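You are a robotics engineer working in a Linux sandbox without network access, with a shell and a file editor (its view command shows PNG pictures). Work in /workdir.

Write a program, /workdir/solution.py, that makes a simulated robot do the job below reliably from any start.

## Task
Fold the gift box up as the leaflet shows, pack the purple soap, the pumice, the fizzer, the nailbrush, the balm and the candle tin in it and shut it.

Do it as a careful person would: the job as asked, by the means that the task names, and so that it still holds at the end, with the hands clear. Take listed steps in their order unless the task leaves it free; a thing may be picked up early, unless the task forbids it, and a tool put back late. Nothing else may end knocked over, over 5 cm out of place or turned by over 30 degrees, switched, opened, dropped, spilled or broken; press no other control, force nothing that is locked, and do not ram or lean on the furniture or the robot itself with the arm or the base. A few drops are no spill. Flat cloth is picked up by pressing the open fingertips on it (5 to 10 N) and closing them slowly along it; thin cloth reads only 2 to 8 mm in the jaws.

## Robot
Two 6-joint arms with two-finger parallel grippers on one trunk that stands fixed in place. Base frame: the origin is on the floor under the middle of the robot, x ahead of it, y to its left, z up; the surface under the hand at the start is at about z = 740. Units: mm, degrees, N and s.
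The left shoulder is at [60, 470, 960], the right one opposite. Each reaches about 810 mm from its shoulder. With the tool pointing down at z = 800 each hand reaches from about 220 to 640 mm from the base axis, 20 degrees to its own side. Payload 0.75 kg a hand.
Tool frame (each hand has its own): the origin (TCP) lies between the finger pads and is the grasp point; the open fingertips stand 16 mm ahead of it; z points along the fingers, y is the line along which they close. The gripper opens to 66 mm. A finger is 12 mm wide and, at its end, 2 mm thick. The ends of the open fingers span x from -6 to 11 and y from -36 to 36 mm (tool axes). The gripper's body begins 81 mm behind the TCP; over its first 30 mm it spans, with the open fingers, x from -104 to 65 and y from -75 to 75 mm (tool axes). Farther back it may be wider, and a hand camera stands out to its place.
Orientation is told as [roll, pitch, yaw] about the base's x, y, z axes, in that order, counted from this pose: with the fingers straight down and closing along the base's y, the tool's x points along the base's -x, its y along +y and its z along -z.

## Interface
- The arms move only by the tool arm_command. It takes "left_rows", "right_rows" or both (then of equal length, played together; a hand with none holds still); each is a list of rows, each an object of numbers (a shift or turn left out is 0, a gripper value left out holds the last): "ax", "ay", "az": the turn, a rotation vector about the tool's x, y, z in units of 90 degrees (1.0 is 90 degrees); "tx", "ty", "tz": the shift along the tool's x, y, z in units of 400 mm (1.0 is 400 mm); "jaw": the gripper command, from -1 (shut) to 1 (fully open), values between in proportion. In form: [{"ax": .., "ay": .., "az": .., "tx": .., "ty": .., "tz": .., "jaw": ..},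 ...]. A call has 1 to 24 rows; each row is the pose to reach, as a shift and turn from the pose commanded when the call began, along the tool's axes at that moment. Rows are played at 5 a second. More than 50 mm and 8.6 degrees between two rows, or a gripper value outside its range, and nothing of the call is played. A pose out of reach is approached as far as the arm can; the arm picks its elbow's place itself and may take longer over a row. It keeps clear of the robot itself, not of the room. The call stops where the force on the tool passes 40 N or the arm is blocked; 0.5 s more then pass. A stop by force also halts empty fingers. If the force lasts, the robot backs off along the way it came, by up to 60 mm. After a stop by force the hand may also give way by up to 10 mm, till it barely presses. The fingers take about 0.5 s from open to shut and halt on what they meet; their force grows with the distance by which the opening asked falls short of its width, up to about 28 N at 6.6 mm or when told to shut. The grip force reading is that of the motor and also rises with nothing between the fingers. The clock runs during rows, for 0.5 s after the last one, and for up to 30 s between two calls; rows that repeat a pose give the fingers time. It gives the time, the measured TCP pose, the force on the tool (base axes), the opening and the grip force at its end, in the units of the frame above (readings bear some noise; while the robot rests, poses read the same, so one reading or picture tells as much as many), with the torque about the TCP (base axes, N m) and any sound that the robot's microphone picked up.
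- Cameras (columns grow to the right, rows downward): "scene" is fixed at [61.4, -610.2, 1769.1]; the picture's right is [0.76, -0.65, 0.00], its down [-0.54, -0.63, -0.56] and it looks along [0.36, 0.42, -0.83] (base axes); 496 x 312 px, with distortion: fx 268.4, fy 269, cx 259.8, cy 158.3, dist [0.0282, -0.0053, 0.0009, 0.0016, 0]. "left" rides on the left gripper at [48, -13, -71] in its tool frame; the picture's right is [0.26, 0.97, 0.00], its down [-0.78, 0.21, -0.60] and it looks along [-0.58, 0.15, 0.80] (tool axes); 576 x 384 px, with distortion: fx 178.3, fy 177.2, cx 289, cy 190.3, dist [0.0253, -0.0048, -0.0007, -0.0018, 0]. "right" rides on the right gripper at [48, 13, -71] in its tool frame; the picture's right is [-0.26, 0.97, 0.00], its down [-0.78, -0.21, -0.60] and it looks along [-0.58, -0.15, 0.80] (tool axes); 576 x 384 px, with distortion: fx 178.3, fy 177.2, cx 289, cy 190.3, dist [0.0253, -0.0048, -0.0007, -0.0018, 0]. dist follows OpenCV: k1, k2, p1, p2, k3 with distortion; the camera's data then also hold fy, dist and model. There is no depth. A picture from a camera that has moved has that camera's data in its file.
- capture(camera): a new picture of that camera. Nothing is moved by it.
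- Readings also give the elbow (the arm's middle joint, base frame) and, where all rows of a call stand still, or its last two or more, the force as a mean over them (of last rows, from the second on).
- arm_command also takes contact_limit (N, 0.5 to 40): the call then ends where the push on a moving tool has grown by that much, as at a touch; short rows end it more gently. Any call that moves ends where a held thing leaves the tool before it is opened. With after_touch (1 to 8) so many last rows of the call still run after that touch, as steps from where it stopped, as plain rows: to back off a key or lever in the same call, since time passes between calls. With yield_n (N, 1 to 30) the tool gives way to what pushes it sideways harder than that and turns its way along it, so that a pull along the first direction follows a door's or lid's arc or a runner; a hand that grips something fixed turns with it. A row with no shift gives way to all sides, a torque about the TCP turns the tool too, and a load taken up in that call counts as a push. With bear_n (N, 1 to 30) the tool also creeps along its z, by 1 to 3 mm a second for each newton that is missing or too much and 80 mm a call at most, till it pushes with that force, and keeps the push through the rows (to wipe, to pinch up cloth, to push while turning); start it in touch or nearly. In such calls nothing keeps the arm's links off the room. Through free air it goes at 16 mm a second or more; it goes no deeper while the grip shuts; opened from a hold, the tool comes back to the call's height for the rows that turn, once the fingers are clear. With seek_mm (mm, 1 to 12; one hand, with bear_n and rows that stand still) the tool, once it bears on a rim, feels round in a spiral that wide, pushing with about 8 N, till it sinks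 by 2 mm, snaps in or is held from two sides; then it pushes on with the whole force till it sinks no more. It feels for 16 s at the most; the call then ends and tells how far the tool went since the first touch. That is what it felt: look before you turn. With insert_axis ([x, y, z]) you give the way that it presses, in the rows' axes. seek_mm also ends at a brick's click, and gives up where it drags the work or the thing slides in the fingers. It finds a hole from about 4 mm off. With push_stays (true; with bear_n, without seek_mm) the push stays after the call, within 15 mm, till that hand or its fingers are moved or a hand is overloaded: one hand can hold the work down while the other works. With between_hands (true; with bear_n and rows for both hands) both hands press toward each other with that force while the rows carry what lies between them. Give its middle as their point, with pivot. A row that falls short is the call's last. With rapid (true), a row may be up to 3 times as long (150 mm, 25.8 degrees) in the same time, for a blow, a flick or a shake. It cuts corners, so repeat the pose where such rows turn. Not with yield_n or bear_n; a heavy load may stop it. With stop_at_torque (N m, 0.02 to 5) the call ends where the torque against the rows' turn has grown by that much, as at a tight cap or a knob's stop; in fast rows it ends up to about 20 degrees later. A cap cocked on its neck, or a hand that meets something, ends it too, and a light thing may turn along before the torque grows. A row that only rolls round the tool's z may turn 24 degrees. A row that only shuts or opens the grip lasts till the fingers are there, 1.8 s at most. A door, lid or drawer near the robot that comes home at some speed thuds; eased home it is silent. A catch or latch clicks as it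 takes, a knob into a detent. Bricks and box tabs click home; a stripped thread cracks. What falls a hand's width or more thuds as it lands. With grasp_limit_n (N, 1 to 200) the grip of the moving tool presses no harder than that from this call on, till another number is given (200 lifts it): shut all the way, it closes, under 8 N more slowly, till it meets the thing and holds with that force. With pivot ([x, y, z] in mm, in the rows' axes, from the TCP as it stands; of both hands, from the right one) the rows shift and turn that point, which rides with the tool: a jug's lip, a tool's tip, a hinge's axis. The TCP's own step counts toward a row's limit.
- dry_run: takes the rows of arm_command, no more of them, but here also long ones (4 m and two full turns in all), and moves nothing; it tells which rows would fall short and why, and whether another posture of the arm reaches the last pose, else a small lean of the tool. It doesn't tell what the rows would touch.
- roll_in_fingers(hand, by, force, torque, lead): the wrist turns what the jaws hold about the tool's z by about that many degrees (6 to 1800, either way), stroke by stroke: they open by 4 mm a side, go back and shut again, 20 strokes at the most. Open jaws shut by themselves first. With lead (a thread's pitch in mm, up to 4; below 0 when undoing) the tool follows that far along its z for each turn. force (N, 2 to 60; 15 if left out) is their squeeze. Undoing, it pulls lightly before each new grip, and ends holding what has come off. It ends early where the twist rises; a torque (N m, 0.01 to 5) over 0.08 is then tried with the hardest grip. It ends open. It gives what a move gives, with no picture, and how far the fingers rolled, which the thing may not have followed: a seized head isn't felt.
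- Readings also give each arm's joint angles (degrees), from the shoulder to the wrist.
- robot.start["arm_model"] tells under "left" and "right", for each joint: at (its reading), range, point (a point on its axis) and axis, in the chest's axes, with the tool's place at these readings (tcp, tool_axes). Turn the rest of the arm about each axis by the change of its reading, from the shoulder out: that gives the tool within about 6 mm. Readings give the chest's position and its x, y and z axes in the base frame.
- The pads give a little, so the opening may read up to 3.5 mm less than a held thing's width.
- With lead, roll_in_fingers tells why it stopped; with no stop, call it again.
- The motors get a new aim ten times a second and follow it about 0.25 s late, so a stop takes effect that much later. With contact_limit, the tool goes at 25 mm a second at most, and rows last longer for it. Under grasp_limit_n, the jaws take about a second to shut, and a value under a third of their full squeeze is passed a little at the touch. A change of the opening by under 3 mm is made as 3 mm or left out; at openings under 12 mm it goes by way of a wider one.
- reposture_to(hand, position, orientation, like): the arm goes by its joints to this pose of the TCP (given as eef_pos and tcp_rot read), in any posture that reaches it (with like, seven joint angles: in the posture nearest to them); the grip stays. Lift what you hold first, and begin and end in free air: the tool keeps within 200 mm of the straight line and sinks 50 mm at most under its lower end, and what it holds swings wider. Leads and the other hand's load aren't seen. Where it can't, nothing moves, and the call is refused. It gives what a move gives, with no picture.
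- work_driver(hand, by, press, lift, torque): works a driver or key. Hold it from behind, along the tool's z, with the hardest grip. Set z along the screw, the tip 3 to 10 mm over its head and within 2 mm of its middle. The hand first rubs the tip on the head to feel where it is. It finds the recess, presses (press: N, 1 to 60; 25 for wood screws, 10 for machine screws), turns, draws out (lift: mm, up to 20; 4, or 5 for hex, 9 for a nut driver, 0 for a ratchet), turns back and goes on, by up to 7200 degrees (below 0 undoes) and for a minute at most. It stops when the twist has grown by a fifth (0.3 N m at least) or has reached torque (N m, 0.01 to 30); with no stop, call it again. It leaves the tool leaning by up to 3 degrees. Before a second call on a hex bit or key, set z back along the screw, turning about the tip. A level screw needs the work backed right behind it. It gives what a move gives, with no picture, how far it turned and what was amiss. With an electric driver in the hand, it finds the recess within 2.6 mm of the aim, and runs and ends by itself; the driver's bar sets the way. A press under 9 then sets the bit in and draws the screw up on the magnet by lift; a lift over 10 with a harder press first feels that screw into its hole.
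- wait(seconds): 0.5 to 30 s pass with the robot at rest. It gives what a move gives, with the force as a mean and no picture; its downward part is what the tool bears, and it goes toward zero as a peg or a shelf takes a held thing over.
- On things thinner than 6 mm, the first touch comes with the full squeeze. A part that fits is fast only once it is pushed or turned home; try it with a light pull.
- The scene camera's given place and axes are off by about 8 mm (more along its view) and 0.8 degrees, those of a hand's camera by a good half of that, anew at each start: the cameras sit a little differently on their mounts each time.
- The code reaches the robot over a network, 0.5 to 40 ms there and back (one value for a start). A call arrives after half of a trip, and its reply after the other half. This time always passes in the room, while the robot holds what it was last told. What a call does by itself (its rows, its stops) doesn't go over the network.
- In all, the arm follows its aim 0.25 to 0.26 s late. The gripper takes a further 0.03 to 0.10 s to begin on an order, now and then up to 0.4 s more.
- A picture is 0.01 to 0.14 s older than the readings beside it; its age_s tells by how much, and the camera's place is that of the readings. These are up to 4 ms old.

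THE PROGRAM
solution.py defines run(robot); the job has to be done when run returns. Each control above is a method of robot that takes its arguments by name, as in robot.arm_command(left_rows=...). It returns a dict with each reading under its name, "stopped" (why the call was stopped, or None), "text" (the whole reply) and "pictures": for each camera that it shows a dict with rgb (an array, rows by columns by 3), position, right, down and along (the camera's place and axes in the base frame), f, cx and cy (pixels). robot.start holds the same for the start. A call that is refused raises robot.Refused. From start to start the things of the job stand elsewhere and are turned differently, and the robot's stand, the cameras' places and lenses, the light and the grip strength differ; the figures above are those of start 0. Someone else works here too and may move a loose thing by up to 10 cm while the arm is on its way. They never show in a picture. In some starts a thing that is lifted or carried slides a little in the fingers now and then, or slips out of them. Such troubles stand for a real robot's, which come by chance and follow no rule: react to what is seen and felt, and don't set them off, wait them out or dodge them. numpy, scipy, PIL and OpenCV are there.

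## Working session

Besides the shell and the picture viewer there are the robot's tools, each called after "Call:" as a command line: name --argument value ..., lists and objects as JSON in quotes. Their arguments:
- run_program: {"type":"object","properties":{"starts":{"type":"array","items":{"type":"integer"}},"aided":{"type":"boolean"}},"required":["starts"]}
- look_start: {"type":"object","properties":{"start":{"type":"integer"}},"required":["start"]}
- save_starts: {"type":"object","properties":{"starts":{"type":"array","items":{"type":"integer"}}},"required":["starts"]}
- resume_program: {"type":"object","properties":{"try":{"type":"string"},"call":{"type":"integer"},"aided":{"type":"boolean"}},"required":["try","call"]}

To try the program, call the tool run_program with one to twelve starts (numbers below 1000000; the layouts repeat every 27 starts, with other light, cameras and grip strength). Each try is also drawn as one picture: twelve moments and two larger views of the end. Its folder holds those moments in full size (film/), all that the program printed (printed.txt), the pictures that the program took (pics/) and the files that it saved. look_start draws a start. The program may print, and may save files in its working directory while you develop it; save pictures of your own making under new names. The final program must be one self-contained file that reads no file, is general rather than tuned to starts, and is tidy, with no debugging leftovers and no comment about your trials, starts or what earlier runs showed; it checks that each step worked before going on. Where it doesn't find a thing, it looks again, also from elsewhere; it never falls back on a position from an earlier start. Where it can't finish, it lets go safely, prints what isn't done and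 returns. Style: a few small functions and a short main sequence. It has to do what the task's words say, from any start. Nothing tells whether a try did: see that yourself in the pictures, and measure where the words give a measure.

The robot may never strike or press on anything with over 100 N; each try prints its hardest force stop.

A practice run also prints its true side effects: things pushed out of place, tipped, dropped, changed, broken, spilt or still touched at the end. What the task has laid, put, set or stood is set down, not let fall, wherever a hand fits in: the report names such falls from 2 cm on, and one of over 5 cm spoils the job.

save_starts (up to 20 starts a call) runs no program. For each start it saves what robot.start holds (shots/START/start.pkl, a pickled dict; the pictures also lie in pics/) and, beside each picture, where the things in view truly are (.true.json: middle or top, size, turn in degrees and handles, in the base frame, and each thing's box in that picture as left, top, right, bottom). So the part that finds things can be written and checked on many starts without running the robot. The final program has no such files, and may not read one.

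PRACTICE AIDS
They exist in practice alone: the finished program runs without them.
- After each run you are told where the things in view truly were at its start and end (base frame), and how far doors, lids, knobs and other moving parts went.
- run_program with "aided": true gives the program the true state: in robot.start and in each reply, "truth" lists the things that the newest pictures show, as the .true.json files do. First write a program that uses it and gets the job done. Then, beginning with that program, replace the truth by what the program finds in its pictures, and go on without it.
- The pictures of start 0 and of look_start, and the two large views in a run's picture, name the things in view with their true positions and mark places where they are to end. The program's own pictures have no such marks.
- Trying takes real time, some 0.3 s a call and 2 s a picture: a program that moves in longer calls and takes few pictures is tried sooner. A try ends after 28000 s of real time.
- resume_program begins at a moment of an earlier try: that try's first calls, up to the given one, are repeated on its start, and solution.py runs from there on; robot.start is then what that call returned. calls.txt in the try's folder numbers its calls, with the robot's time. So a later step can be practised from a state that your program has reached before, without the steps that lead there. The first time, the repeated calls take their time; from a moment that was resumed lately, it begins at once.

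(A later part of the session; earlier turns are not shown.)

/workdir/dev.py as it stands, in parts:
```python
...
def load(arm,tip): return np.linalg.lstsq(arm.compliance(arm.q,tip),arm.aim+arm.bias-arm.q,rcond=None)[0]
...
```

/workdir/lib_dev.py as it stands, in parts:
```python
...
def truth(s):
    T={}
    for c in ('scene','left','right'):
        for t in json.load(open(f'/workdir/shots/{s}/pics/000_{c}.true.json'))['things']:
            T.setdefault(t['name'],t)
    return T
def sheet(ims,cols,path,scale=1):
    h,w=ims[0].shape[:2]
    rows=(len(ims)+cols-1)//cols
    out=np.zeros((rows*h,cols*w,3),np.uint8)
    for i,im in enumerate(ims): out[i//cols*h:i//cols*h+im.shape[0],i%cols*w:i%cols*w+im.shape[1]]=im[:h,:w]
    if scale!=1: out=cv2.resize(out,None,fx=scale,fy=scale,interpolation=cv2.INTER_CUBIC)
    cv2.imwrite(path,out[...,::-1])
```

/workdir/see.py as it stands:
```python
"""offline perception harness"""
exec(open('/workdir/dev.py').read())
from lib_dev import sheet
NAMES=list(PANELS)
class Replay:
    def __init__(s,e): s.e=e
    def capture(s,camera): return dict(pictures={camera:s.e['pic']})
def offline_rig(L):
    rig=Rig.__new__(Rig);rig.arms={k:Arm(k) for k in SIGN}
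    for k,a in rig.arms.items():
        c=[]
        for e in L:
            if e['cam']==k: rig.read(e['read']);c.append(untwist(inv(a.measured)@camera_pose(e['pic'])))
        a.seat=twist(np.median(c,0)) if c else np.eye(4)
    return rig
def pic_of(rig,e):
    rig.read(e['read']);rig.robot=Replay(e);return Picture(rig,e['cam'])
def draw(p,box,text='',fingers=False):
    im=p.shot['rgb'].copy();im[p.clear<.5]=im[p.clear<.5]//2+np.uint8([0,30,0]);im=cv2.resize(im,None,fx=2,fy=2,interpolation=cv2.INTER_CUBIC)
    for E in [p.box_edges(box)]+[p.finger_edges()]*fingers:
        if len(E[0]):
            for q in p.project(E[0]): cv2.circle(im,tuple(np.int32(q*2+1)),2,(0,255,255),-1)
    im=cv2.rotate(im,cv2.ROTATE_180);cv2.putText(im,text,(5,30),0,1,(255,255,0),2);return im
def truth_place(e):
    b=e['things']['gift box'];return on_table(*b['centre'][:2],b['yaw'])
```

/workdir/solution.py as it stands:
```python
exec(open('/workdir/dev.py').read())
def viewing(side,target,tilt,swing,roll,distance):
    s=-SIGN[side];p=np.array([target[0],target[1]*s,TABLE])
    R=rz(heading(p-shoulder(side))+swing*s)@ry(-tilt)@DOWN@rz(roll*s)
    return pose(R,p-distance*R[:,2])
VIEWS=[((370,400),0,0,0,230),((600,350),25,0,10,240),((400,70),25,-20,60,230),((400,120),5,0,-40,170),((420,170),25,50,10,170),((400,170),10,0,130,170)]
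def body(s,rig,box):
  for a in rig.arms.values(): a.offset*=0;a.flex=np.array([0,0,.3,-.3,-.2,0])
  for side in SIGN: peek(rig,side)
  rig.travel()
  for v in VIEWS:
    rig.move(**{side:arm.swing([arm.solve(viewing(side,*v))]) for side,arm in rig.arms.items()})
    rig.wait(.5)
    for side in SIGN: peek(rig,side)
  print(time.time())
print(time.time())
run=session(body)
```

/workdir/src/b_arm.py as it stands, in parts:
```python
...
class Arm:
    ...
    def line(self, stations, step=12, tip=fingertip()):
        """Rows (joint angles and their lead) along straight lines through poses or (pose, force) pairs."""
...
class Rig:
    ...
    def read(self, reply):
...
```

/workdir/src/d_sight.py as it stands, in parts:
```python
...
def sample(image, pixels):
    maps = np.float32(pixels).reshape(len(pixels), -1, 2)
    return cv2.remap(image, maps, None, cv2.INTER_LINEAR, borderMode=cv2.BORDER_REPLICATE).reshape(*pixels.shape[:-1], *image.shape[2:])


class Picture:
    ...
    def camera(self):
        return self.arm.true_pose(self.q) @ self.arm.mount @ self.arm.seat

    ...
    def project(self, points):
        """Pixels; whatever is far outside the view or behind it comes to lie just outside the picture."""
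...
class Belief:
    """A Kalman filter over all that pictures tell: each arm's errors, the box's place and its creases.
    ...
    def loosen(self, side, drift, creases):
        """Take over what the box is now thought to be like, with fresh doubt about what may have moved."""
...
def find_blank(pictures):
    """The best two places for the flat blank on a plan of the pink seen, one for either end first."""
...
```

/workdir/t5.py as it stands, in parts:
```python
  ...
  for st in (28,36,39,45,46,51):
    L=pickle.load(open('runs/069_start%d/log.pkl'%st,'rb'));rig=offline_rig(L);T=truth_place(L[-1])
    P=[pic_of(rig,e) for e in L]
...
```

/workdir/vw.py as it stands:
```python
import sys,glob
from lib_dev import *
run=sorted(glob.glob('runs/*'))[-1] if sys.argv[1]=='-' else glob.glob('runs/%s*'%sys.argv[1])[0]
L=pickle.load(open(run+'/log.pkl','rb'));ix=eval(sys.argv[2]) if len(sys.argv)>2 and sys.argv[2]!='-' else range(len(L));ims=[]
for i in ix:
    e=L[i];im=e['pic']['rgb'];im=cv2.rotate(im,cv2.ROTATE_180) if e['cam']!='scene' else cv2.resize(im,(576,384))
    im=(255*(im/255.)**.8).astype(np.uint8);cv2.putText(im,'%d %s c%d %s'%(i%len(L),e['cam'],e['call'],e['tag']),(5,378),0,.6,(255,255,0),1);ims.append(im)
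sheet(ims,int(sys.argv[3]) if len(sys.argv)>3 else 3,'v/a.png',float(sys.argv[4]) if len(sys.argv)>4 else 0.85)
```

```bash
cd /workdir; cat lib_dev.py t7.py t9.py t6.py; ls runs | tail -30; cat shots/0/pics/000_scene.true.json | head -120
```

```text
import pickle,json,cv2,numpy as np
def start(s): return pickle.load(open(f'/workdir/shots/{s}/start.pkl','rb'))
def truth(s):
    T={}
    for c in ('scene','left','right'):
        for t in json.load(open(f'/workdir/shots/{s}/pics/000_{c}.true.json'))['things']:
            T.setdefault(t['name'],t)
    return T
def sheet(ims,cols,path,scale=1):
    h,w=ims[0].shape[:2]
    rows=(len(ims)+cols-1)//cols
    out=np.zeros((rows*h,cols*w,3),np.uint8)
    for i,im in enumerate(ims): out[i//cols*h:i//cols*h+im.shape[0],i%cols*w:i%cols*w+im.shape[1]]=im[:h,:w]
    if scale!=1: out=cv2.resize(out,None,fx=scale,fy=scale,interpolation=cv2.INTER_CUBIC)
    cv2.imwrite(path,out[...,::-1])
exec(open('see.py').read())
from collections import defaultdict
rng=np.random.default_rng(1);R=defaultdict(list);bad=[];n=0;ims=[];AE=defaultdict(list)
L=sum([pickle.load(open(glob.glob('runs/%s_*/log.pkl'%r)[0],'rb')) for r in '051,052,053,055,056,057,058,062,063,064,067,068'.split(',')],[]);rig=offline_rig(L)
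box=Box(truth_place(L[0]));B=Belief(rig,box);calib0(rig)
for k,a in rig.arms.items(): B.x[B.ARM[k]:][:12]=np.r_[a.offset,a.flex-FLEX]
B.apply(B.x)
for k in SIGN:
  for e in [e for e in L if e['cam']==k and e['read'][k+'_width']>60][:3]: B.loosen(k,0,{});B.fit(pic_of(rig,e),fingers=True)
for i,e in enumerate(L):
    p=pic_of(rig,e)
    if e['things']['gift box']['tilt'] or tf(p.arm.now(),fingertip())[2]<(786 if p.width>20 else 800): continue
    T=truth_place(e);box.place=T@pose(rz(rng.normal()*3),np.r_[rng.normal(size=2)*10,0]);box.angle.update(e['ang'])
    cs={k:6 for k in e['ang'] if abs(e['ang'][k])>3}
    for k in cs: box.angle[k]+=rng.normal()*4
    B.loosen(e['cam'],12,cs);ok=B.fit(p);sd=np.sqrt(np.diag(B.cover))[B.ANGLES:];n+=1;err=untwist(inv(T)@box.place)[[0,1,5]]
    r=max(B.last)
    if not ok or abs(err[:2]).max()>7 or r[2]>.4*r[1]: print(i,e['call'],ok,B.last,err);bad.append(draw(p,box,str(i)))
    if not ok: continue
    for k in cs:
        if k in e['fresh'] and sd[NAMES.index(k)-1]<2: AE[k.strip('+-')+('L' if e['ang'][k]<40 else 'H')].append(box.angle[k]-e['ang'][k])
    E=p.box_edges(box);px,nn,_=B.linearise(p,*E);a,d=step_in(p.linear_pink,px,nn,4)
    for P,t,off,w,k,a1,d1,n1,q in zip(*E,a,d,nn,px):
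        if d1<.1 or w<.3: continue
        nm=NAMES[k];F=box.panel(nm);f=tf(inv(F),P);j=np.argmin(np.linalg.norm(OUTLINE[1][:,:2]-f[:2],axis=1)+99*(OUTLINE[0]!=k));o=OUTLINE[2][j];s=n1@(p.project(P+F[:3,:3]@o)-q)
        if abs(s)>.6: R[nm.strip('+-'),int(round(heading(o*[np.sign(f[0]),1,1])/10)*10),'flat' if P[2]<745 and abs(F[2,2])>.99 else 'up','cut' if OUTLINE[3][j] else 'crease','1' if s>0 else '2'].append(a1/s)
print(n,len(bad))
print('; '.join('%s %d %s %s %s: %.1f±%.1f'%(*k,np.median(v),np.subtract(*np.percentile(v,[75,25]))/1.35) for k,v in sorted(R.items()) if len(v)>40))
print({k:(len(v),round(np.mean(v),1),round(np.std(v),1)) for k,v in AE.items()})
if bad: sheet(bad[:9],3,'v/a.png',.5)
exec(open('/workdir/dev.py').read())
from lib_dev import start
class R: pass
r=R();r.start=start(0);rig=Rig(r)
class Got(Exception): pass
def choose(rig,options):
    b=[(x[0]-x[1],x[0],side) for side in SIGN for x in ranked(rig,side,options(side))[:1]];raise Got('%2.0f%s'%(max(b)[1],max(b)[2][0]) if b else ' - ')
_cp=choose_pair
def choose_pair(rig,w,h):
    global note
    m=[]
    def note(t): m.append(t)
    try: _cp(rig,w,h)
    except Trouble: raise Got(' - ')
    t=m[0].split();raise Got('%2.0f%s'%(min(float(t[2]),float(t[4]),float(t[5])),t[0][0]))
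S={'side+':86,'side-':86};EA={**S,'inner':20,**{k:90 for k in PANELS if 'ear' in k}};FR={**EA,'front':90,'rim':90,'inner':90};W={**FR,'wing+':90,'wing-':90,'flap':78}
al=(-40,0,40)
ops={'lever+':({},lambda b:lever(rig,b,'side+',al)),'lever-':({},lambda b:lever(rig,b,'side-',al)),'fold+':({'side+':20},lambda b:fold(rig,b,'side+',al)),'fold-':({'side-':20},lambda b:fold(rig,b,'side-',al)),
'iron+':({'side+':76},lambda b:iron(rig,b,'side+',al,158,11)),'iron-':({'side-':76},lambda b:iron(rig,b,'side-',al,158,11)),'inner':(S,lambda b:lever(rig,b,'inner',(0,))),
'be+':(S,lambda b:fold_ear(rig,b,'back ear+',[(0,-117)])),'be-':(S,lambda b:fold_ear(rig,b,'back ear-',[(0,-117)])),'fe+':(S,lambda b:fold_ear(rig,b,'front ear+',[(0,120)])),'fe-':(S,lambda b:fold_ear(rig,b,'front ear-',[(0,120)])),
'roll':(EA,lambda b:roll_front(rig,b)),'lflap':(FR,lambda b:lever(rig,b,'flap',(0,))),'fflap':({**FR,'flap':20},lambda b:fold(rig,b,'flap',(0,))),
'lw+':(FR,lambda b:lever(rig,b,'wing+',(0,))),'lw-':(FR,lambda b:lever(rig,b,'wing-',(0,))),'fw+':({**FR,'wing+':20},lambda b:fold(rig,b,'wing+',(0,))),'fw-':({**FR,'wing-':20},lambda b:fold(rig,b,'wing-',(0,))),
'iw+':({**FR,'wing+':78},lambda b:iron(rig,b,'wing+',(0,),158,5)),'iw-':({**FR,'wing-':78},lambda b:iron(rig,b,'wing-',(0,),158,5)),'back':(W,lambda b:raise_back(rig,b)),'shut':({**W,'back':40},lambda b:shut_lid(rig,b))}
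print('            ',' '.join('%-5s'%k[:5] for k in ops))
for pl in eval(sys.argv[1]):
    o=[]
    for k,(a,f) in ops.items():
        try: f(Box(on_table(*pl)).altered(a))
        except Got as g: o.append(str(g))
    print('%-13s'%str(pl).replace(' ',''),'   '.join(o),flush=True)
exec(open('see.py').read())
runs=sys.argv[1].split(',');show=eval(sys.argv[2]);ims=[];rng=np.random.default_rng(1)
L=sum([pickle.load(open(glob.glob('runs/%s_*/log.pkl'%r)[0],'rb')) for r in runs],[]);rig=offline_rig(L)
box=Box(truth_place(L[0]));B=Belief(rig,box);calib0(rig)
for k,a in rig.arms.items(): B.x[B.ARM[k]:][:12]=np.r_[a.offset,a.flex-FLEX]
B.apply(B.x)
for k in SIGN:
  for e in [e for e in L if e['cam']==k and e['read'][k+'_width']>25][:3]: B.loosen(k,0,{});B.fit(pic_of(rig,e),fingers=True)
for i,e in enumerate(L):
    T=truth_place(e);box.place=T@pose(rz(rng.normal()*3),np.r_[rng.normal(size=2)*10,0]);box.angle.update(e['ang'])
    cs={k:6 for k in e['fresh'] if e['ang'][k]>5}
    for k in cs: box.angle[k]+=rng.normal()*5
    t0=time.time();p=pic_of(rig,e);B.loosen(e['cam'],12,cs);ok=B.fit(p);sd=np.sqrt(np.diag(B.cover))[B.ANGLES:]
    print(i,e['cam'][0],e['call'],'ok' if ok else 'BAD',B.last,untwist(inv(T)@box.place)[[0,1,5]],' '.join('%s%+.0f'%(k[:1]+k[-2:],box.angle[k]-e['ang'][k]) for k in sorted(cs) if sd[NAMES.index(k)-1]<2.5),'tilt' if e['things']['gift box']['tilt'] else '')
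    if i in show: ims.append(draw(p,box,str(i)))
print(B.x[:24],B.x[24:48])
if ims: sheet(ims,3,'v/a.png',.55)
045_start0
046_start0
047_start0
048_start0
049_start0
050_start0
051_start0
052_start0
053_start0
054_start0
055_start0
056_start0
057_start0
058_start0
059_start0
060_start0
061_start0
062_start0
063_start0
064_start0
065_start0
066_start0
067_start0
068_start0
069_start28
069_start36
069_start39
069_start45
069_start46
069_start51
{"time_s": 0.0, "things": [{"name": "gift box", "centre": [390.0, 13.0, 741.0], "size": [173.0, 183.0, 3.0], "yaw": 12.0, "tilt": 0, "foot_top_z": [740.0, 743.0], "box": [197, 138, 252, 183]}, {"name": "purple soap", "centre": [550.0, 255.0, 750.0], "size": [62.0, 44.0, 20.0], "yaw": 81.0, "tilt": 0, "foot_top_z": [740.0, 760.0], "box": [215, 106, 228, 118]}, {"name": "gift box inside", "top": [389.0, 14.0, 743.0], "size": [146.0, 146.0], "yaw": 12.0}, {"name": "pumice", "centre": [572.0, 496.0, 750.0], "size": [66.0, 42.0, 21.0], "yaw": 145.0, "tilt": 0, "foot_top_z": [740.0, 761.0], "box": [192, 82, 205, 89]}, {"name": "fizzer", "centre": [681.0, -171.0, 749.0], "size": [44.0, 44.0, 19.0], "yaw": 29.0, "tilt": 0, "foot_top_z": [740.0, 759.0], "box": [293, 145, 303, 154]}, {"name": "nailbrush", "centre": [674.0, -369.0, 751.0], "size": [72.0, 30.0, 23.0], "yaw": 100.0, "tilt": 0, "foot_top_z": [740.0, 763.0], "box": [321, 171, 339, 186]}, {"name": "balm", "centre": [423.0, 543.0, 749.0], "size": [40.0, 40.0, 19.0], "yaw": 128.0, "tilt": 0, "foot_top_z": [740.0, 759.0]}, {"name": "candle tin", "centre": [529.0, -372.0, 749.0], "size": [50.0, 50.0, 19.0], "yaw": -107.0, "tilt": 0, "foot_top_z": [740.0, 759.0], "box": [301, 192, 314, 205]}, {"name": "gift box left back ear", "centre": [256.0, 104.0, 741.0], "handles": [[261.0, 127.0,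 741.0]], "moves": "turns", "axis": [0.98, 0.21, 0.0], "pivot": [261.0, 75.0, 741.0], "now": 0.0, "shut_open": [90.0, 0.0], "box": [183, 156, 197, 169]}, {"name": "gift box back wall", "centre": [365.0, 127.0, 741.0], "moves": "turns", "axis": [0.98, 0.21, 0.0], "pivot": [371.0, 102.0, 741.0], "now": -0.0, "shut_open": [90.0, 0.0], "box": [189, 133, 222, 162]}, {"name": "gift box left lid wing", "centre": [242.0, 219.0, 741.0], "handles": [[225.0, 227.0, 741.0]], "moves": "turns", "axis": [-0.21, 0.98, 0.0], "pivot": [262.0, 220.0, 741.0], "now": 0.0, "shut_open": [90.0, 0.0], "box": [160, 138, 188, 157]}, {"name": "gift box left side", "centre": [280.0, -11.0, 741.0], "moves": "turns", "axis": [-0.21, 0.98, 0.0], "pivot": [305.0, -5.0, 741.0], "now": 0.0, "shut_open": [90.0, 0.0], "box": [189, 162, 227, 191]}, {"name": "gift box lid", "centre": [342.0, 237.0, 741.0], "moves": "turns", "axis": [0.98, 0.21, 0.0], "pivot": [360.0, 152.0, 741.0], "now": 0.0, "shut_open": [90.0, 0.0], "box": [164, 117, 214, 155]}, {"name": "gift box right back ear", "centre": [475.0, 150.0, 741.0], "handles": [[466.0, 171.0, 741.0]], "moves": "turns", "axis": [0.98, 0.21, 0.0], "pivot": [482.0, 122.0, 741.0], "now": 0.0, "shut_open": [90.0, 0.0], "box": [215, 127, 229, 138]}, {"name": "gift box right lid wing", "centre": [441.0, 261.0, 741.0], "handles": [[454.0, 276.0, 741.0]], "moves": "turns", "axis": [0.21, -0.98, 0.0], "pivot": [422.0, 254.0, 741.0], "now": 0.0, "shut_open": [90.0, 0.0], "box": [190, 114, 215, 132]}, {"name": "gift box lid flap", "centre": [320.0, 342.0, 741.0], "handles": [[317.0, 356.0, 741.0]], "moves": "turns", "axis": [0.98, 0.21, 0.0], "pivot": [324.0, 321.0, 741.0], "now": 0.0, "shut_open": [90.0, 0.0], "box": [160, 115, 188, 136]}]}
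```

View /workdir/start0/pics/000_scene.png

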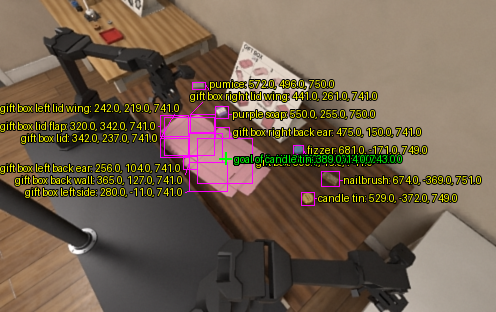

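```bash
cd /workdir; cat > t10.py <<'E'
from lib_dev import *
IT=['purple soap','pumice','balm','fizzer','nailbrush','candle tin']
for s in range(27):
    T=truth(s);b=T.get('gift box')
    o='%2d box %s %4.0f | '%(s,np.int32(b['centre'][:2]),b['yaw']) if b else '%2d ?'%s
    for n in IT:
        t=T.get(n);o+=('%s(%d,%d'%(n[:3],*t['centre'][:2])+(',%d) '%t['yaw'] if n in('purple soap','pumice','nailbrush') else ') ')) if t else n[:3]+'? '
    o+=' '.join('%s%s'%(k,np.int32(v.get('centre',[0]))) for k,v in T.items() if k not in IT and not k.startswith('gift box'))
    print(o)
E
python3 t10.py; python3 vw.py 069_start36 - 4 .7
```

```text
 0 box [390  13]   12 | pur(550,255,81) pum(572,496,145) bal(423,543) fiz(681,-171) nai(674,-369,100) can(529,-372) 
 1 box [373  -4]   37 | pur(493,334,136) pum(632,357,140) bal(538,241) fiz(334,-420) nai(441,-279,27) can(639,-426) 
 2 box [474 -18]    4 | pur(344,392,-41) pum(665,307,-17) bal(708,427) fiz(360,-296) nai(480,-372,-58) can(495,-525) 
 3 box [406 -24]   26 | pur(375,402,12) pum(665,451,70) bal(535,282) fiz(601,-268) nai(692,-348,19) can(532,-454) 
 4 box [451 -92]    4 | pur(583,232,117) pum(561,407,126) bal(476,361) fiz(314,-347) nai(443,-407,15) can(617,-345) 
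 5 box [377 -16]   29 | pur(510,285,171) pum(414,361,137) bal(616,198) fiz(418,-518) nai(401,-311,23) can(506,-274) 
 6 box [431 -90]    8 | pur(423,447,-131) pum(649,425,123) bal(597,263) fiz(434,-394) nai(367,-473,-153) can(525,-358) 
 7 box [ 428 -164]   18 | pur(298,465,-95) pum(579,394,138) bal(571,205) fiz(444,-496) nai(625,-357,-171) can(296,-430) 
 8 box [459 -48]   27 | pur(461,441,102) pum(591,338,-29) bal(655,230) fiz(519,-495) nai(466,-408,-141) can(591,-310) 
 9 box [394 148]  150 | pur(615,486,-102) pum(519,473,-13) bal(713,289) fiz(464,-285) nai(241,-308,-153) can(337,-308) 
10 box [456 -89]    8 | pur(501,372,-156) pum(488,516,12) bal(638,374) fiz(604,-409) nai(362,-338,94) can(643,-306) 
11 box [379 -15]   14 | pur(478,469,-74) pum(694,397,35) bal(311,454) fiz? nai(495,-306,41) can(368,-520) 
12 box [ 421 -205]    5 | pur(631,183,120) pum(346,228,-105) bal(587,279) fiz(316,-410) nai(387,-510,-133) can(580,-466) 
13 box [441  19]   15 | pur(706,400,-115) pum(445,433,-151) bal? fiz(413,-413) nai(642,-280,-46) can(546,-275) 
14 box [427 -56]    8 | pur(297,384,118) pum(411,369,-48) bal(575,379) fiz(341,-481) nai(382,-339,42) can(643,-281) 
15 box [ 419 -102]   26 | pur(576,345,173) pum(317,396,165) bal(660,416) fiz(277,-380) nai(384,-386,-103) can(520,-384) 
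16 box [ 425 -152]   23 | pur(484,399,-2) pum(498,288,104) bal(684,323) fiz(677,-356) nai(473,-489,-177) can? 
17 box [491  58]  156 | pur(338,230,-40) pum(411,473,34) bal(408,327) fiz(450,-383) nai(687,-382,-55) can(556,-338) 
18 box [ 355 -141]  -26 | pur(362,283,112) pum(413,460,-154) bal(444,265) fiz(421,-385) nai(686,-296,-33) can(540,-451) 
19 box [409 -84]   40 | pur(590,319,-175) pum(409,332,27) bal(506,321) fiz(394,-422) nai(323,-370,-123) can(525,-338) 
20 box [ 364 -111]   21 | pur(547,213,-8) pum(558,330,152) bal(543,414) fiz(362,-457) nai(565,-487,-39) can(576,-360) 
21 box [377  -8]  -22 | pur(313,397,128) pum(436,478,-94) bal(648,357) fiz(411,-372) nai(730,-330,152) can(653,-510) 
22 box [478  -2]   16 | pur(373,434,21) pum(659,154,66) bal(668,279) fiz(483,-289) nai(493,-457,162) can(612,-432) 
23 box [393 -47]   14 | pur(537,235,-164) pum(439,488,-139) bal(486,337) fiz(634,-313) nai(547,-304,4) can(662,-427) 
24 box [343  85] -173 | pur(550,518,18) pum(442,331,11) bal(592,297) fiz(288,-316) nai(541,-317,138) can? 
25 box [416  -7]   18 | pur(675,417,-86) pum(538,305,-53) bal(478,441) fiz(347,-353) nai(657,-403,-157) can(480,-314) 
26 box [421 -27] -172 | pur(391,335,-131) pum(683,271,43) bal(490,450) fiz(328,-386) nai(516,-476,-75) can(612,-482) 
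```

View /workdir/v/a.png

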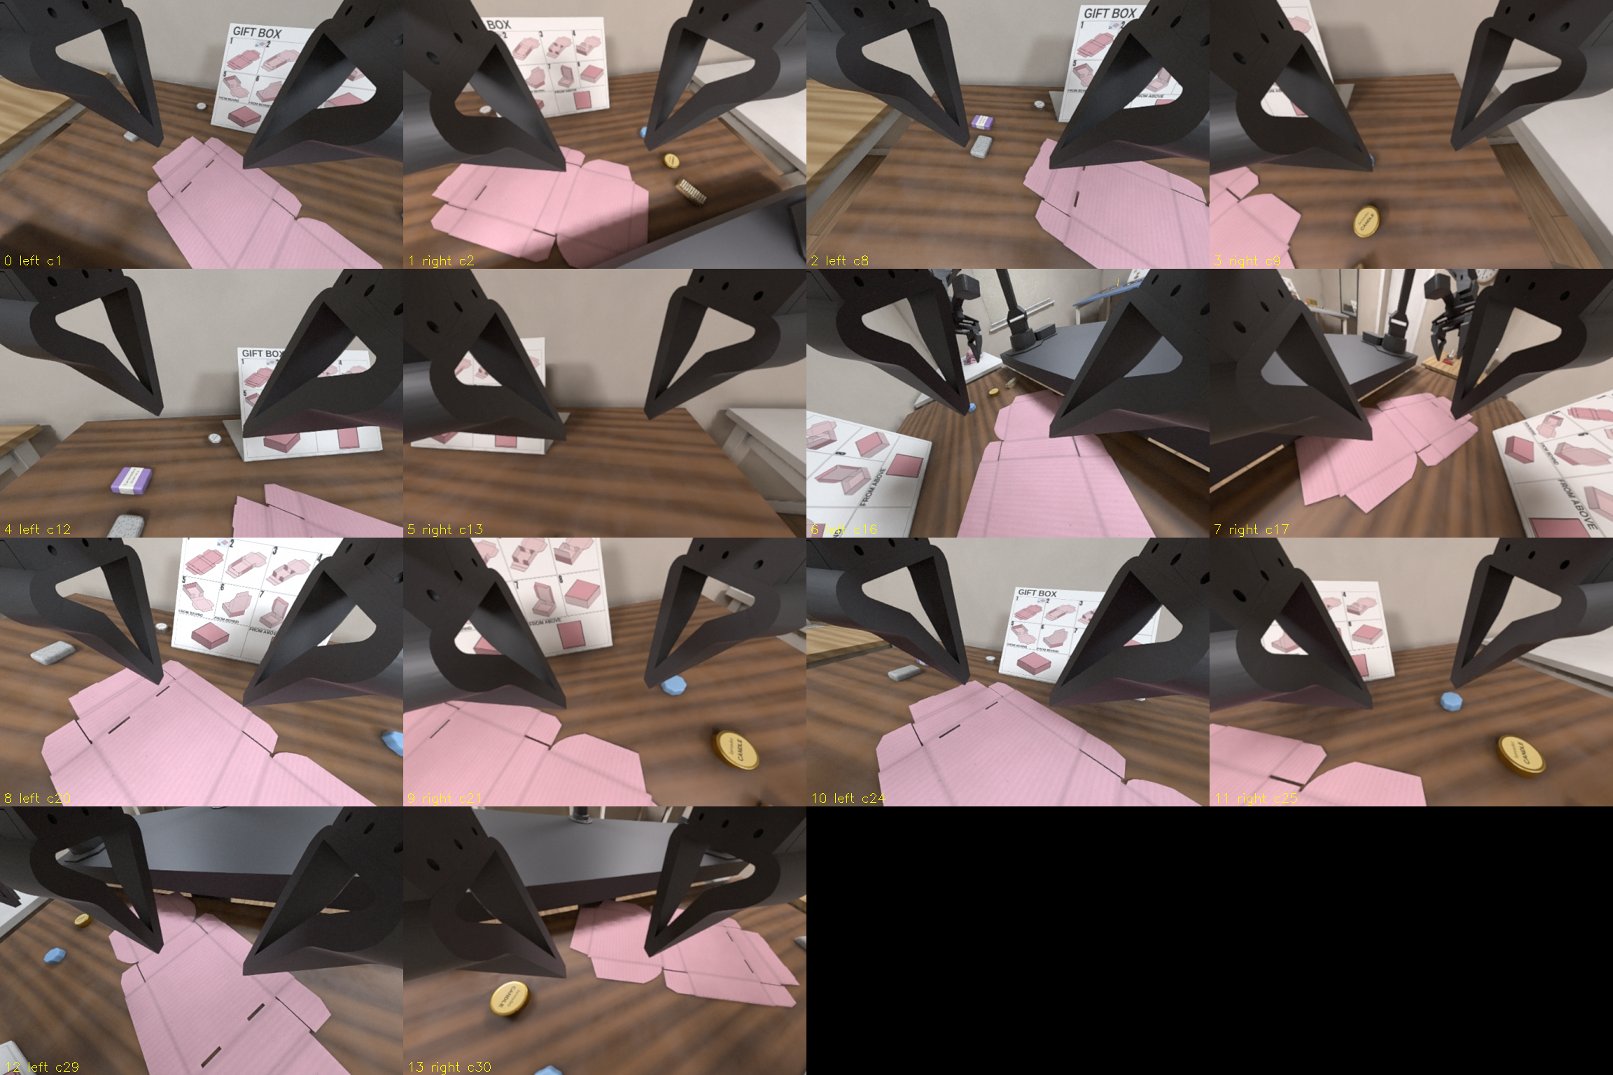

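```bash
cd /workdir; cat > t11.py <<'E'
exec(open('see.py').read())
IT=['purple soap','pumice','balm','fizzer','nailbrush','candle tin']
ims=[]
for s in (28,36,39,45,46,51):
    L=pickle.load(open('runs/069_start%d/log.pkl'%s,'rb'));rig=offline_rig(L);T=L[-1]['things']
    P=[pic_of(rig,e) for e in L]
    for n in IT:
        c=np.array(T[n]['centre']) if n in T else None
        cand=[]
        for p in P if c is not None else []:
            q=p.project(c[None])[0]
            if 25<q[0]<550 and 20<q[1]<364 and p.clear[int(q[1]),int(q[0])]>.5: cand.append((np.linalg.norm(p.camera()[:3,3]-c),p,q))
        cand.sort(key=lambda a:a[0])
        for k in range(2):
            if k<len(cand):
                d,p,q=cand[k];im=cv2.resize(cv2.getRectSubPix(p.shot['rgb'],(66,66),tuple(q)),(132,132),interpolation=cv2.INTER_CUBIC);im=cv2.rotate(im,cv2.ROTATE_180);cv2.putText(im,'%d'%d,(2,12),0,.4,(255,255,0))
            else: im=np.zeros((132,132,3),np.uint8)
            ims.append(im)
sheet(ims,12,'v/a.png',1)
E
python3 t11.py
```

```text
(no output)
```

View /workdir/v/a.png

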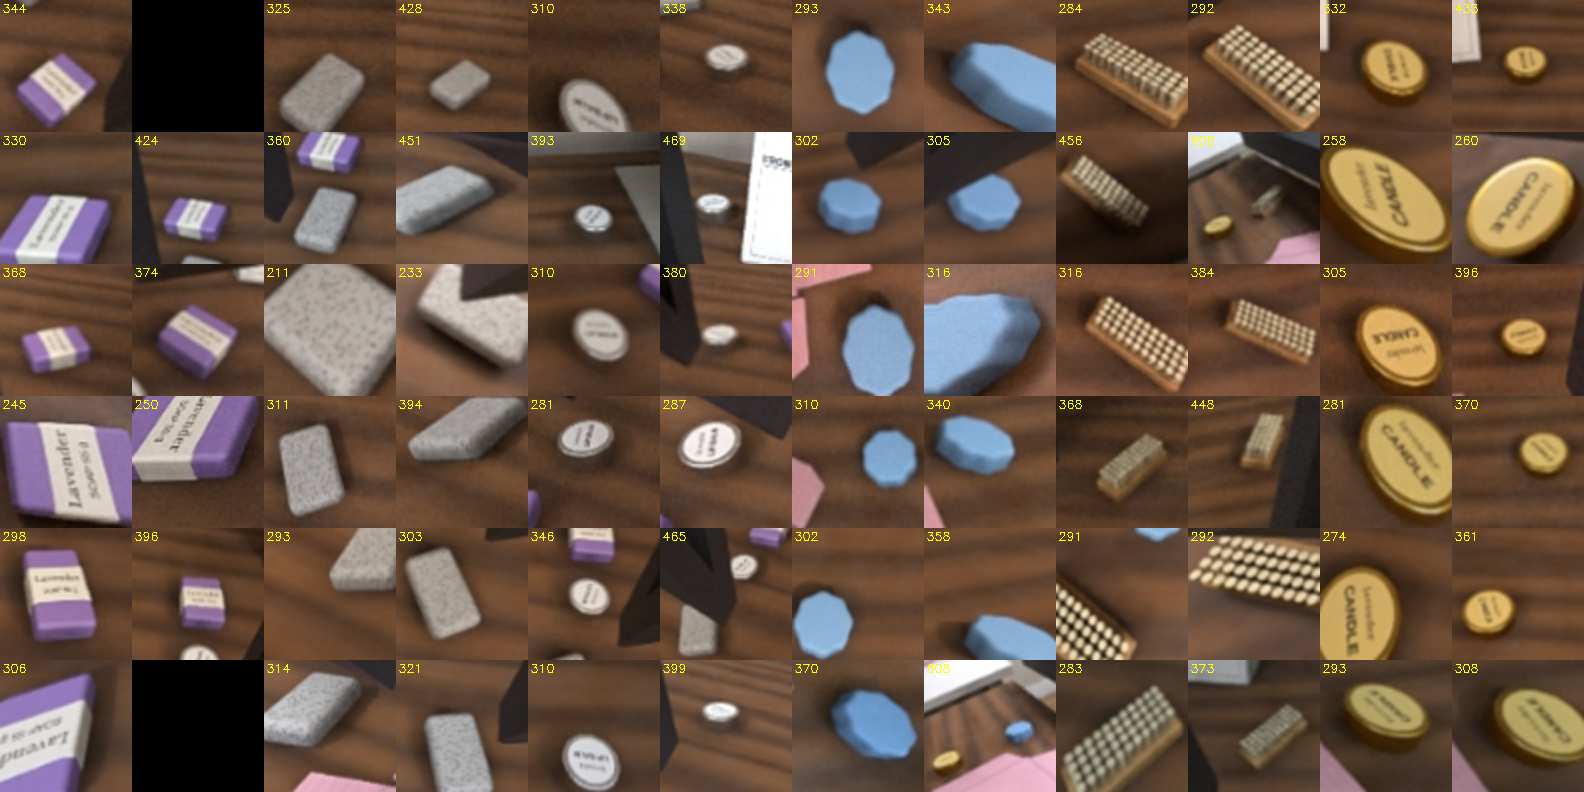

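```bash
cd /workdir; cat t5.py | head -30; cat > t12.py <<'E'
exec(open('see.py').read())
def calibrated(s,run='069'):
    L=pickle.load(open('runs/%s_start%d/log.pkl'%(run,s),'rb'));rig=offline_rig(L);P=[pic_of(rig,e) for e in L]
    box=Box(find_blank(P)[0]);B=Belief(rig,box);B.x[B.PLACE:B.ANGLES]=[*box.place[:2,3],box.yaw()]
    for p in P[:4]: B.loosen(p.arm.side,0,{});B.fit(p,fingers=True)
    X=[]
    for it in range(1):
      for p in P[::-1]: B.loosen(p.arm.side,0,{});B.fit(p)
    return L,rig,P,box,B
if __name__=='__main__':
  ims=[]
  for s in (28,36,39,45,46,51):
    L,rig,P,box,B=calibrated(s)
    G=np.stack(np.meshgrid(np.arange(1000,100,-3.0),np.arange(750,-750,-3.0),[TABLE],indexing='ij'),-1)[:,:,0]
    acc=np.zeros(G.shape,np.float32);best=np.zeros(G.shape[:2])
    for p in P[2:]:
        px=p.project(G);e=p.camera()[:3,3];w=sample(p.clear,px)*(e[2]-TABLE)/np.linalg.norm(G-e,axis=2)
        m=w>best;acc[m]=sample(p.rgb,px)[m];best=np.maximum(best,w)
    im=np.uint8(255*(acc/255)**.8)
    for x in range(200,1000,100): cv2.line(im,(0,(1000-x)//3),(8,(1000-x)//3),(255,255,0));cv2.line(im,(246,(1000-x)//3),(254,(1000-x)//3),(0,255,0))
    for y in range(-700,701,100): cv2.line(im,((750-y)//3,290),((750-y)//3,300),(255,255,0))
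    ims.append(im)
  sheet(ims,3,'v/a.png',1.05)
E
python3 t12.py
```

```text
exec(open('see.py').read())
for bias in (-.4,0,.4,.8):
  E=[];S=0;D=[];M=[]
  for st in (28,36,39,45,46,51):
    L=pickle.load(open('runs/069_start%d/log.pkl'%st,'rb'));rig=offline_rig(L);T=truth_place(L[-1])
    P=[pic_of(rig,e) for e in L]
    box=Box(T);B=Belief(rig,box);BIAS=0
    for i in range(2,6): B.loosen(L[i]['cam'],0,{});ok=B.fit(P[i],fingers=True)
    BIAS=bias;x0=B.x.copy()
    for i in (8,9,6,7,10,11,12,13,0,1):
        p=pic_of(rig,L[i]);B.loosen(L[i]['cam'],0,{});ok=B.fit(p);r=max(B.last);S+=r[1]-r[2]-r[0]
        px,n,_=B.linearise(p,*p.box_edges(box));a,d=step_in(p.linear_pink,px,n,2);b,e=step_in(p.rgb[...,2].copy(),px,n,2);k=(d>.1)&(e>30)
        D.append((np.median((a-b)[k]),np.median(a[k]),np.median(abs(a[k]-bias)),r[1],r[2]))
    E.append(untwist(inv(T)@box.place)[[0,1,5]]);M+=[(B.x-x0)[18:21],(B.x-x0)[42:45]]
  print(bias,'surprise',S,np.round(np.mean(D,0),2).tolist(),'err',np.mean(E,0),np.std(E,0),'mount change',np.mean(M,0))
```

View /workdir/v/a.png

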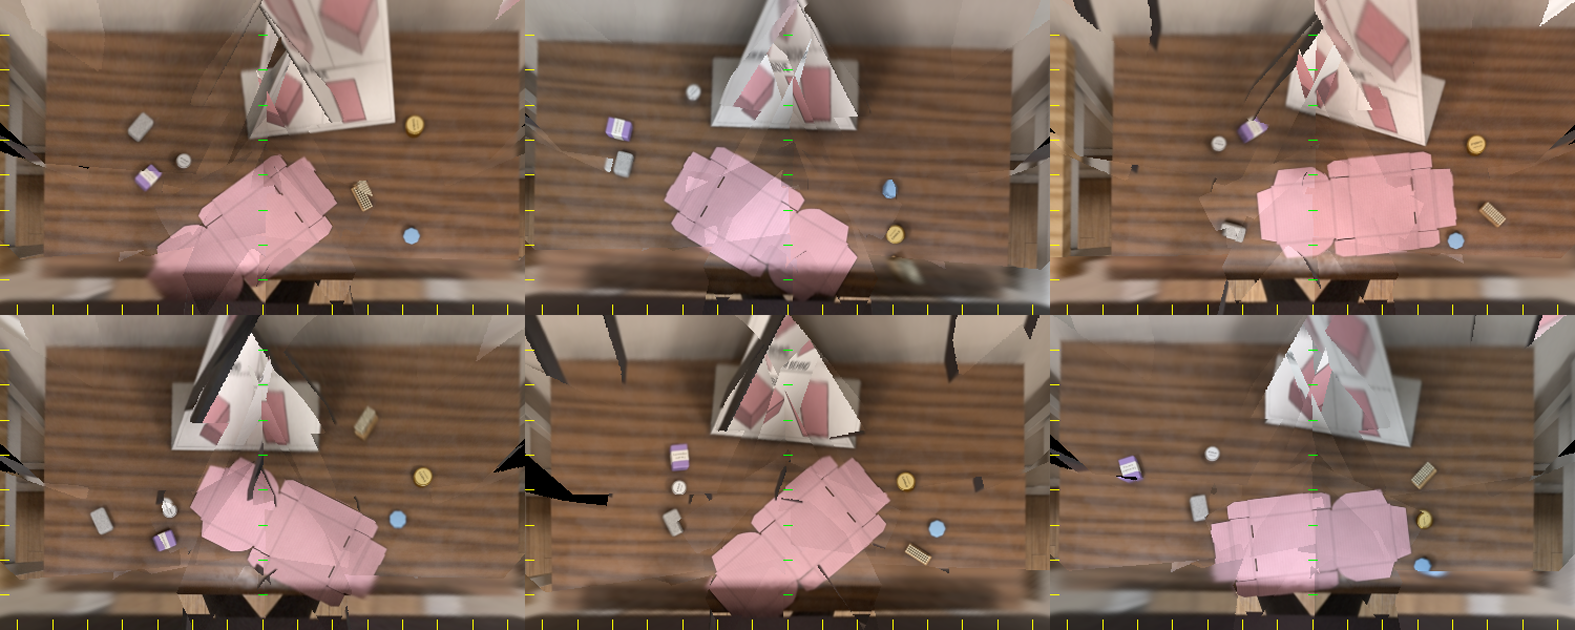

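```bash
cd /workdir; ls runs/061_start0 old; for r in 059 060 061 062; do echo "--- $r"; cat runs/${r}_start0/solution.py 2>/dev/null | head -40; head -c 2500 runs/${r}_start0/printed.txt; done
```

```text
old:
dev_068.py
e_fold_v1.py
e_fold_v2.py
src_068

runs/061_start0:
calls.txt
film
film.png
log.pkl
pics
printed.txt
solution.py
states.pkl
trace.pkl
--- 059
exec(open('/workdir/dev.py').read())
def body(s,rig,box):
  side,way,level=s.keep['loc'];arm=rig.arms[side];C=box.crease('front');T=arm.goal();t=fingertip();P=tf(T,t)
  def lean(a,dz=0): 
    A=pose(C[:3,:3],P);return raised(A@pose(ry(-a))@inv(A)@T,dz)
  F=C[:3,:3]@[-2,0,-15]
  def show(k): peek(rig,side);tell(rig,k,side,t,C)
  rig.wait(3);show('wait')
  for a in (8,16,24,8,-8,0):
    rig.follow(side,[(lean(a),F)]*3,2);show('lean%d'%a)
  rig.follow(side,[(lean(0),F+down(8))]*3,2);show('more')
  rig.follow(side,[lean(0,6)]*3,jaw=[30]);show('open')
run=session(body,('058_start0',237))
239 wait [374.0, 16.0] 2.0 be-=90 be+=90 inner=119 rim=60 front=90 s+=88 fe+=90 | p[-6. -2. 20.] e[-3.  -1.6  6.6] L[-10.2   4.5 -23.1] F31 w8.5
241 lean8 [374.0, 16.0] 2.0 be-=90 be+=90 inner=119 rim=60 front=90 s+=88 fe+=90 | p[-5. -1. 19.] e[-2.2 -0.8  5.9] L[ -5.5   3.7 -21.4] F32 w10.5
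243 lean16 [374.0, 16.0] 2.0 be-=90 be+=90 inner=119 rim=60 front=90 s+=88 fe+=90 | p[-4. -1. 19.] e[-0.8 -0.6  5.2] L[ -7.9   5.4 -21.7] F34 w15.3
245 lean24 [374.0, 16.0] 2.0 be-=90 be+=90 inner=119 rim=60 front=90 s+=88 fe+=90 | p[-3.  0. 18.] e[0.5 0.  4.2] L[ -9.6   6.4 -21.4] F33 w20.4
247 lean8 [374.0, 16.0] 2.0 be-=90 be+=90 inner=120 rim=60 front=90 s+=88 fe+=90 | p[-6. -1. 15.] e[-2.4 -1.4  2. ] L[ -2.7   1.3 -16. ] F15 w10.9
249 lean-8 [374.0, 16.0] 2.0 be-=90 be+=90 inner=120 rim=60 front=90 s+=88 fe+=90 | p[-7. -2. 14.] e[-3.9 -2.1  0.3] L[  1.4  -1.7 -12.9] F15 w8.8
251 lean0 [374.0, 16.0] 2.0 be-=90 be+=90 inner=119 rim=60 front=90 s+=88 fe+=90 | p[-6. -2. 13.] e[-3.3 -1.6 -0.3] L[  0.5  -1.2 -13. ] F24 w8.5
253 more [374.0, 16.0] 2.0 be-=90 be+=90 inner=119 rim=61 front=90 s+=88 fe+=90 | p[-7. -2. 11.] e[-3.5 -1.6 -1.9] L[  2.7  -3.1 -18. ] F28 w8.5
255 open [374.0, 16.0] 2.0 be-=90 be+=90 inner=112 rim=48 front=89 s+=88 fe+=90 | p[-7. -5. 16.] e[-3.8 -4.6 -3.7] L[ 3.8 -1.6  5.2] F6 w30.9
--- 060
exec(open('/workdir/dev.py').read())
def body(s,rig,box):
  side,way,level=s.keep['loc'];arm=rig.arms[side];o=OTHER[side];C=box.crease('front');t=fingertip()
  def show(k,who=o): peek(rig,side);tell(rig,k,who,t,box.place)
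  G=rig.arms[o].goal();rig.follow(o,[G,pose(p=(0,25,8))@G,pose(p=(0,50,30))@G,pose(p=(-30,70,80))@G],20)
  TA=raised(across(box,'front',on_arc(22,90,2),8,-3,24,-1,fingertip(-1,10)),level)
  rig.follow(side,[(TA,C[:3,:3]@[-3,0,-3])]);show('tilted',side)
  T=tool_at(box.point(-58,-87,56),ry(-38)@DOWN@rz(90))
  rig.move(**{o:rig.arms[o].swing([rig.arms[o].solve(pose(p=(-40,60,60))@T)])})
  rig.follow(o,[raised(T,25),raised(T,5),(T,down(6))],12);show('touch')
  for f in (14,22):
    rig.follow(o,[(T,down(f))]*2);show('B%d'%f)
  s.mark('B')
  for lim in (14,8,4):
    rig.follow(side,[(TA,C[:3,:3]@[-3,0,-3])]*4,limit=lim);show('lim%d'%lim,side)
  rig.follow(side,[(TA,C[:3,:3]@[-3,0,-3])]*4,jaw=[14]);show('w14',side)
  rig.follow(o,[(T,down(27))]*2);show('B27')
  rig.follow(side,[TA]*3,jaw=[30]);show('open')
  rig.follow(o,[raised(T,15)]);show('off')
run=session(body,('058_start0',235))
238 tilted [374.0, 25.0] 2.0 tilt3 be-=90 back=-2 be+=90 inner=120 rim=59 front=90 s+=88 fe+=90 | p[ -4. -77.  22.] e[-11.9  11.1   0.6] L[ 1.9  0.3 -2.4] F15 w8.2
242 touch [375.0, 25.0] 2.0 tilt3 be-=90 s-=88 be+=90 inner=120 rim=60 front=90 s+=88 fe+=90 | p[-60. -87.  53.] e[-2.3  0.2 -3.3] L[-0.8  2.5 -3.7] F7 w0.0
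244 B14 [375.0, 25.0] 2.0 tilt3 be-=90 s-=88 be+=90 inner=120 rim=60 front=90 s+=88 fe+=90 | p[-62. -87.  50.] e[-4.   0.2 -6.3] L[-1.5  4.6 -9.4] F14 w0.0
246 B22 [375.0, 25.0] 2.0 tilt3 be-=90 s-=88 be+=90 inner=120 rim=60 front=90 s+=88 fe+=90 | p[-62. -87.  49.] e[-4.   0.2 -6.5] L[ -1.6   4.9 -17.2] F29 w0.0
== MARK B call 246 t=470
248 lim14 [375.0, 25.0] 2.0 tilt3 be-=90 s-=88 be+=90 inner=120 rim=60 front=90 s+=88 fe+=90 | p[ -3. -76.  22.] e[-10.6  11.7   0.3] L[-0.2 -2.1 -1.6] F11 w8.5
250 lim8 [375.0, 26.0] 2.0 tilt2 be-=90 s-=88 be+=90 inner=120 rim=60 front=90 s+=88 fe+=90 | p[ -3. -76.  22.] e[-10.6  11.8   0.3] L[-0.3 -2.2 -1.5] F6 w8.8
252 lim4 [375.0, 26.0] 2.0 tilt2 be-=90 s-=88 be+=90 inner=119 rim=60 front=90 s+=88 fe+=90 | p[ -2. -76.  21.] e[-10.4  12.1  -0.1] L[-1.3 -3.5 -0.3] F6 w9.2
254 w14 [375.0, 25.0] 2.0 tilt2 be-=90 s-=88 be+=90 inner=119 rim=54 front=90 s+=88 fe+=90 | p[ -2. -76.  20.] e[-10.4  12.   -1.2] L[-1.2 -3.4  0.4] F9 w14.6
256 B27 [375.0, 25.0] 2.0 tilt1 be-=90 s-=88 be+=90 inner=120 rim=54 front=90 s+=88 fe+=90 | p[-62. -86.  50.] e[-3.9  1.4 -6.5] L[ -0.5   2.1 -23.8] F33 w0.0
258 open [375.0, 25.0] 2.0 tilt1 be-=90 s-=87 be+=90 inner=117 rim=48 front=90 s+=87 fe+=90 | p[-62. -86.  50.] e[-4.   1.2 -6.5] L[ -0.7   2.8 -23.7] F34 w0.0
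260 off [386.0, 8.0] -4.0 be-=90 s-=87 be+=89 inner=103 rim=44 front=88 s+=87 fe+=89 | p[-60. -87.  73.] e[-1.7 -0.   1.6] L[ 2.3 -4.8 -1.5] F3 w0.0
--- 061
exec(open('/workdir/dev.py').read())
def body(s,rig,box):
  side,way,level=s.keep['loc'];arm=rig.arms[side];o=OTHER[side];C=box.crease('front');t=fingertip()
  def show(k,who=o): peek(rig,side);tell(rig,k,who,t,box.place)
  TA=(arm.goal(),C[:3,:3]@[-3,0,-3]);look(rig,box,side)
  rig.follow(o,[raised(rig.arms[o].goal(),15)])
  T=tool_at(box.point(-55,-84,56),ry(-38)@DOWN@rz(90))
  rig.follow(o,[raised(T,15),raised(T,5),(T,down(6))],12);show('touch')
  for f in (14,22):
    rig.follow(o,[(T,down(f))]*2);show('B%d'%f)
  s.mark('B')
  for lim in (14,8,4):
    rig.follow(side,[TA]*4,limit=lim);show('lim%d'%lim,side)
  rig.follow(side,[TA]*4,jaw=[13]);show('w13',side)
  rig.follow(o,[(T,down(27))]*2);show('B27')
  rig.follow(side,[TA]*3,jaw=[30]);show('open')
  rig.follow(o,[raised(T,15)]);show('off')
run=session(body,('060_start0',241))
245 touch [375.0, 25.0] 2.0 tilt4 be-=90 back=-2 s-=88 lid=-1 be+=90 inner=120 rim=60 front=90 s+=88 | p[-56. -82.  53.] e[-1.   1.8 -2.6] L[ 0.7 -1.6 -5.9] F11 w0.0
247 B14 [375.0, 25.0] 2.0 tilt4 be-=90 back=-2 s-=88 lid=-1 be+=90 inner=119 rim=60 front=90 s+=88 | p[-56. -82.  53.] e[-0.8  1.6 -3.1] L[  0.2  -0.3 -13.1] F21 w0.0
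249 B22 [375.0, 25.0] 3.0 tilt4 be-=90 back=-2 s-=88 lid=-1 be+=90 inner=119 rim=61 front=90 s+=88 | p[-56. -83.  53.] e[-0.6  1.4 -3.2] L[ -0.1   0.2 -20.5] F29 w0.0
== MARK B call 249 t=473
251 lim14 [375.0, 24.0] 3.0 tilt3 be-=90 back=-2 s-=88 lid=-1 be+=90 inner=115 rim=64 front=90 s+=88 | p[ -2. -90.  22.] e[-9.5 10.3  0.1] L[ 0.1 -1.1 -1.7] F11 w8.5
253 lim8 [375.0, 24.0] 3.0 tilt3 be-=90 back=-3 s-=89 lid=-1 be+=90 inner=102 rim=79 front=90 s+=89 | p[ -2. -90.  20.] e[-9.4 10.5 -1.5] L[-1.3 -2.9  1.1] F3 w8.8
    ! 254 heard: click, click
255 lim4 [375.0, 24.0] 3.0 tilt2 be-=90 back=-2 s-=89 lid=-1 be+=90 inner=98 rim=82 front=90 s+=89 | p[ -2. -90.  19.] e[-9.5 10.5 -2. ] L[-1.2 -2.8  1.5] F10 w9.5
257 w13 [375.0, 24.0] 3.0 tilt2 be-=90 back=-2 s-=89 lid=-1 be+=90 inner=96 rim=85 front=90 s+=89 | p[ -1. -92.  18.] e[-8.8  8.5 -3.8] L[-0.9 -1.9  2.4] F4 w13.6
259 B27 [375.0, 24.0] 3.0 tilt1 be-=90 back=-2 s-=89 lid=-1 be+=90 inner=92 rim=89 front=90 s+=89 | p[-55. -81.  50.] e[-0.5  2.7 -6. ] L[ -0.5   0.6 -23.6] F30 w0.0
261 open [375.0, 24.0] 3.0 tilt1 be-=90 back=-1 wing-=1 s-=89 be+=90 inner=88 rim=92 front=90 s+=89 | p[-55. -81.  49.] e[-0.5  3.1 -6.8] L[ -0.5   0.5 -23.4] F31 w0.0
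263 off [375.0, 24.0] 3.0 be-=90 s-=90 be+=90 inner=88 rim=92 front=89 s+=90 | p[-54. -85.  73.] e[ 1.1 -0.7  1.7] L[ 0.7 -1.8 -0.3] F5 w0.0
--- 062
exec(open('/workdir/dev.py').read())
def body(s,rig,box):
  true_box(rig,box)
  for name,end in (('flap',172),('wing+',162),('wing-',162)):
    if name=='wing-': carry(rig,box,'side-',(-20,0,20),on_table(400,0,0))
    lever(rig,box,name,(0,));fold(rig,box,name,(0,));iron(rig,box,name,(0,),end);s.mark(name)
run=session(body,('061_start0',263))
    . score [(30, 'left')]
    flap set 0.1
    flap set 21.4
    . score [(30, 'left')]
288 rise [382.0, 23.0] 3.0 wing-=1 s-=90 lid=1 be+=89 flap=88 s+=90 | p[-2. -1. 32.] e[-0.1 -1.3  0.4] L[0.4 1.4 0.7] F4 w2.0
291 leant [381.0, 30.0] 3.0 wing-=1 s-=90 lid=1 be+=89 flap=140 s+=90 | p[-19.   0.  21.] e[0.6 0.1 1.7] L[-1.1 -1.6 -3.4] F6 w2.0
294 up [380.0, 27.0] 3.0 be-=89 wing-=1 be+=89 flap=79 s+=90
    . score [(23, 'left')]
302 ironed [380.0, 32.0] 3.0 wing-=1 s-=90 be+=89 flap=172 s+=90 | p[-38.   4.   7.] e[4.2 4.2 0.1] L[ -3.9  -5.5 -16.5] F23 w0.0
304 done [377.0, 74.0] 2.0 tilt4 back=4 wing-=1 s-=90 lid=5 be+=89 flap=147 s+=90
== MARK flap call 304 t=557
    . score [(25, 'left')]
    wing+ set 0.6
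    wing+ set 0.1
    wing+ set 0.4
    wing+ set 0.4
    wing+ set 0.3
    wing+ set 6.6
Traceback (most recent call last):
  File "<string>", line 74, in run
  File "solution.py", line 6, in body
    lever(rig,box,name,(0,));fold(rig,box,name,(0,));iron(rig,box,name,(0,),end);s.mark(name)
    ~~~~~^^^^^^^^^^^^^^^^^^^
  File "/workdir/src/e_fold.py", line 50, in lever
    raise Trouble("the %s would not come up" % name)
<run_path>.Trouble: the wing+ would not come up
```

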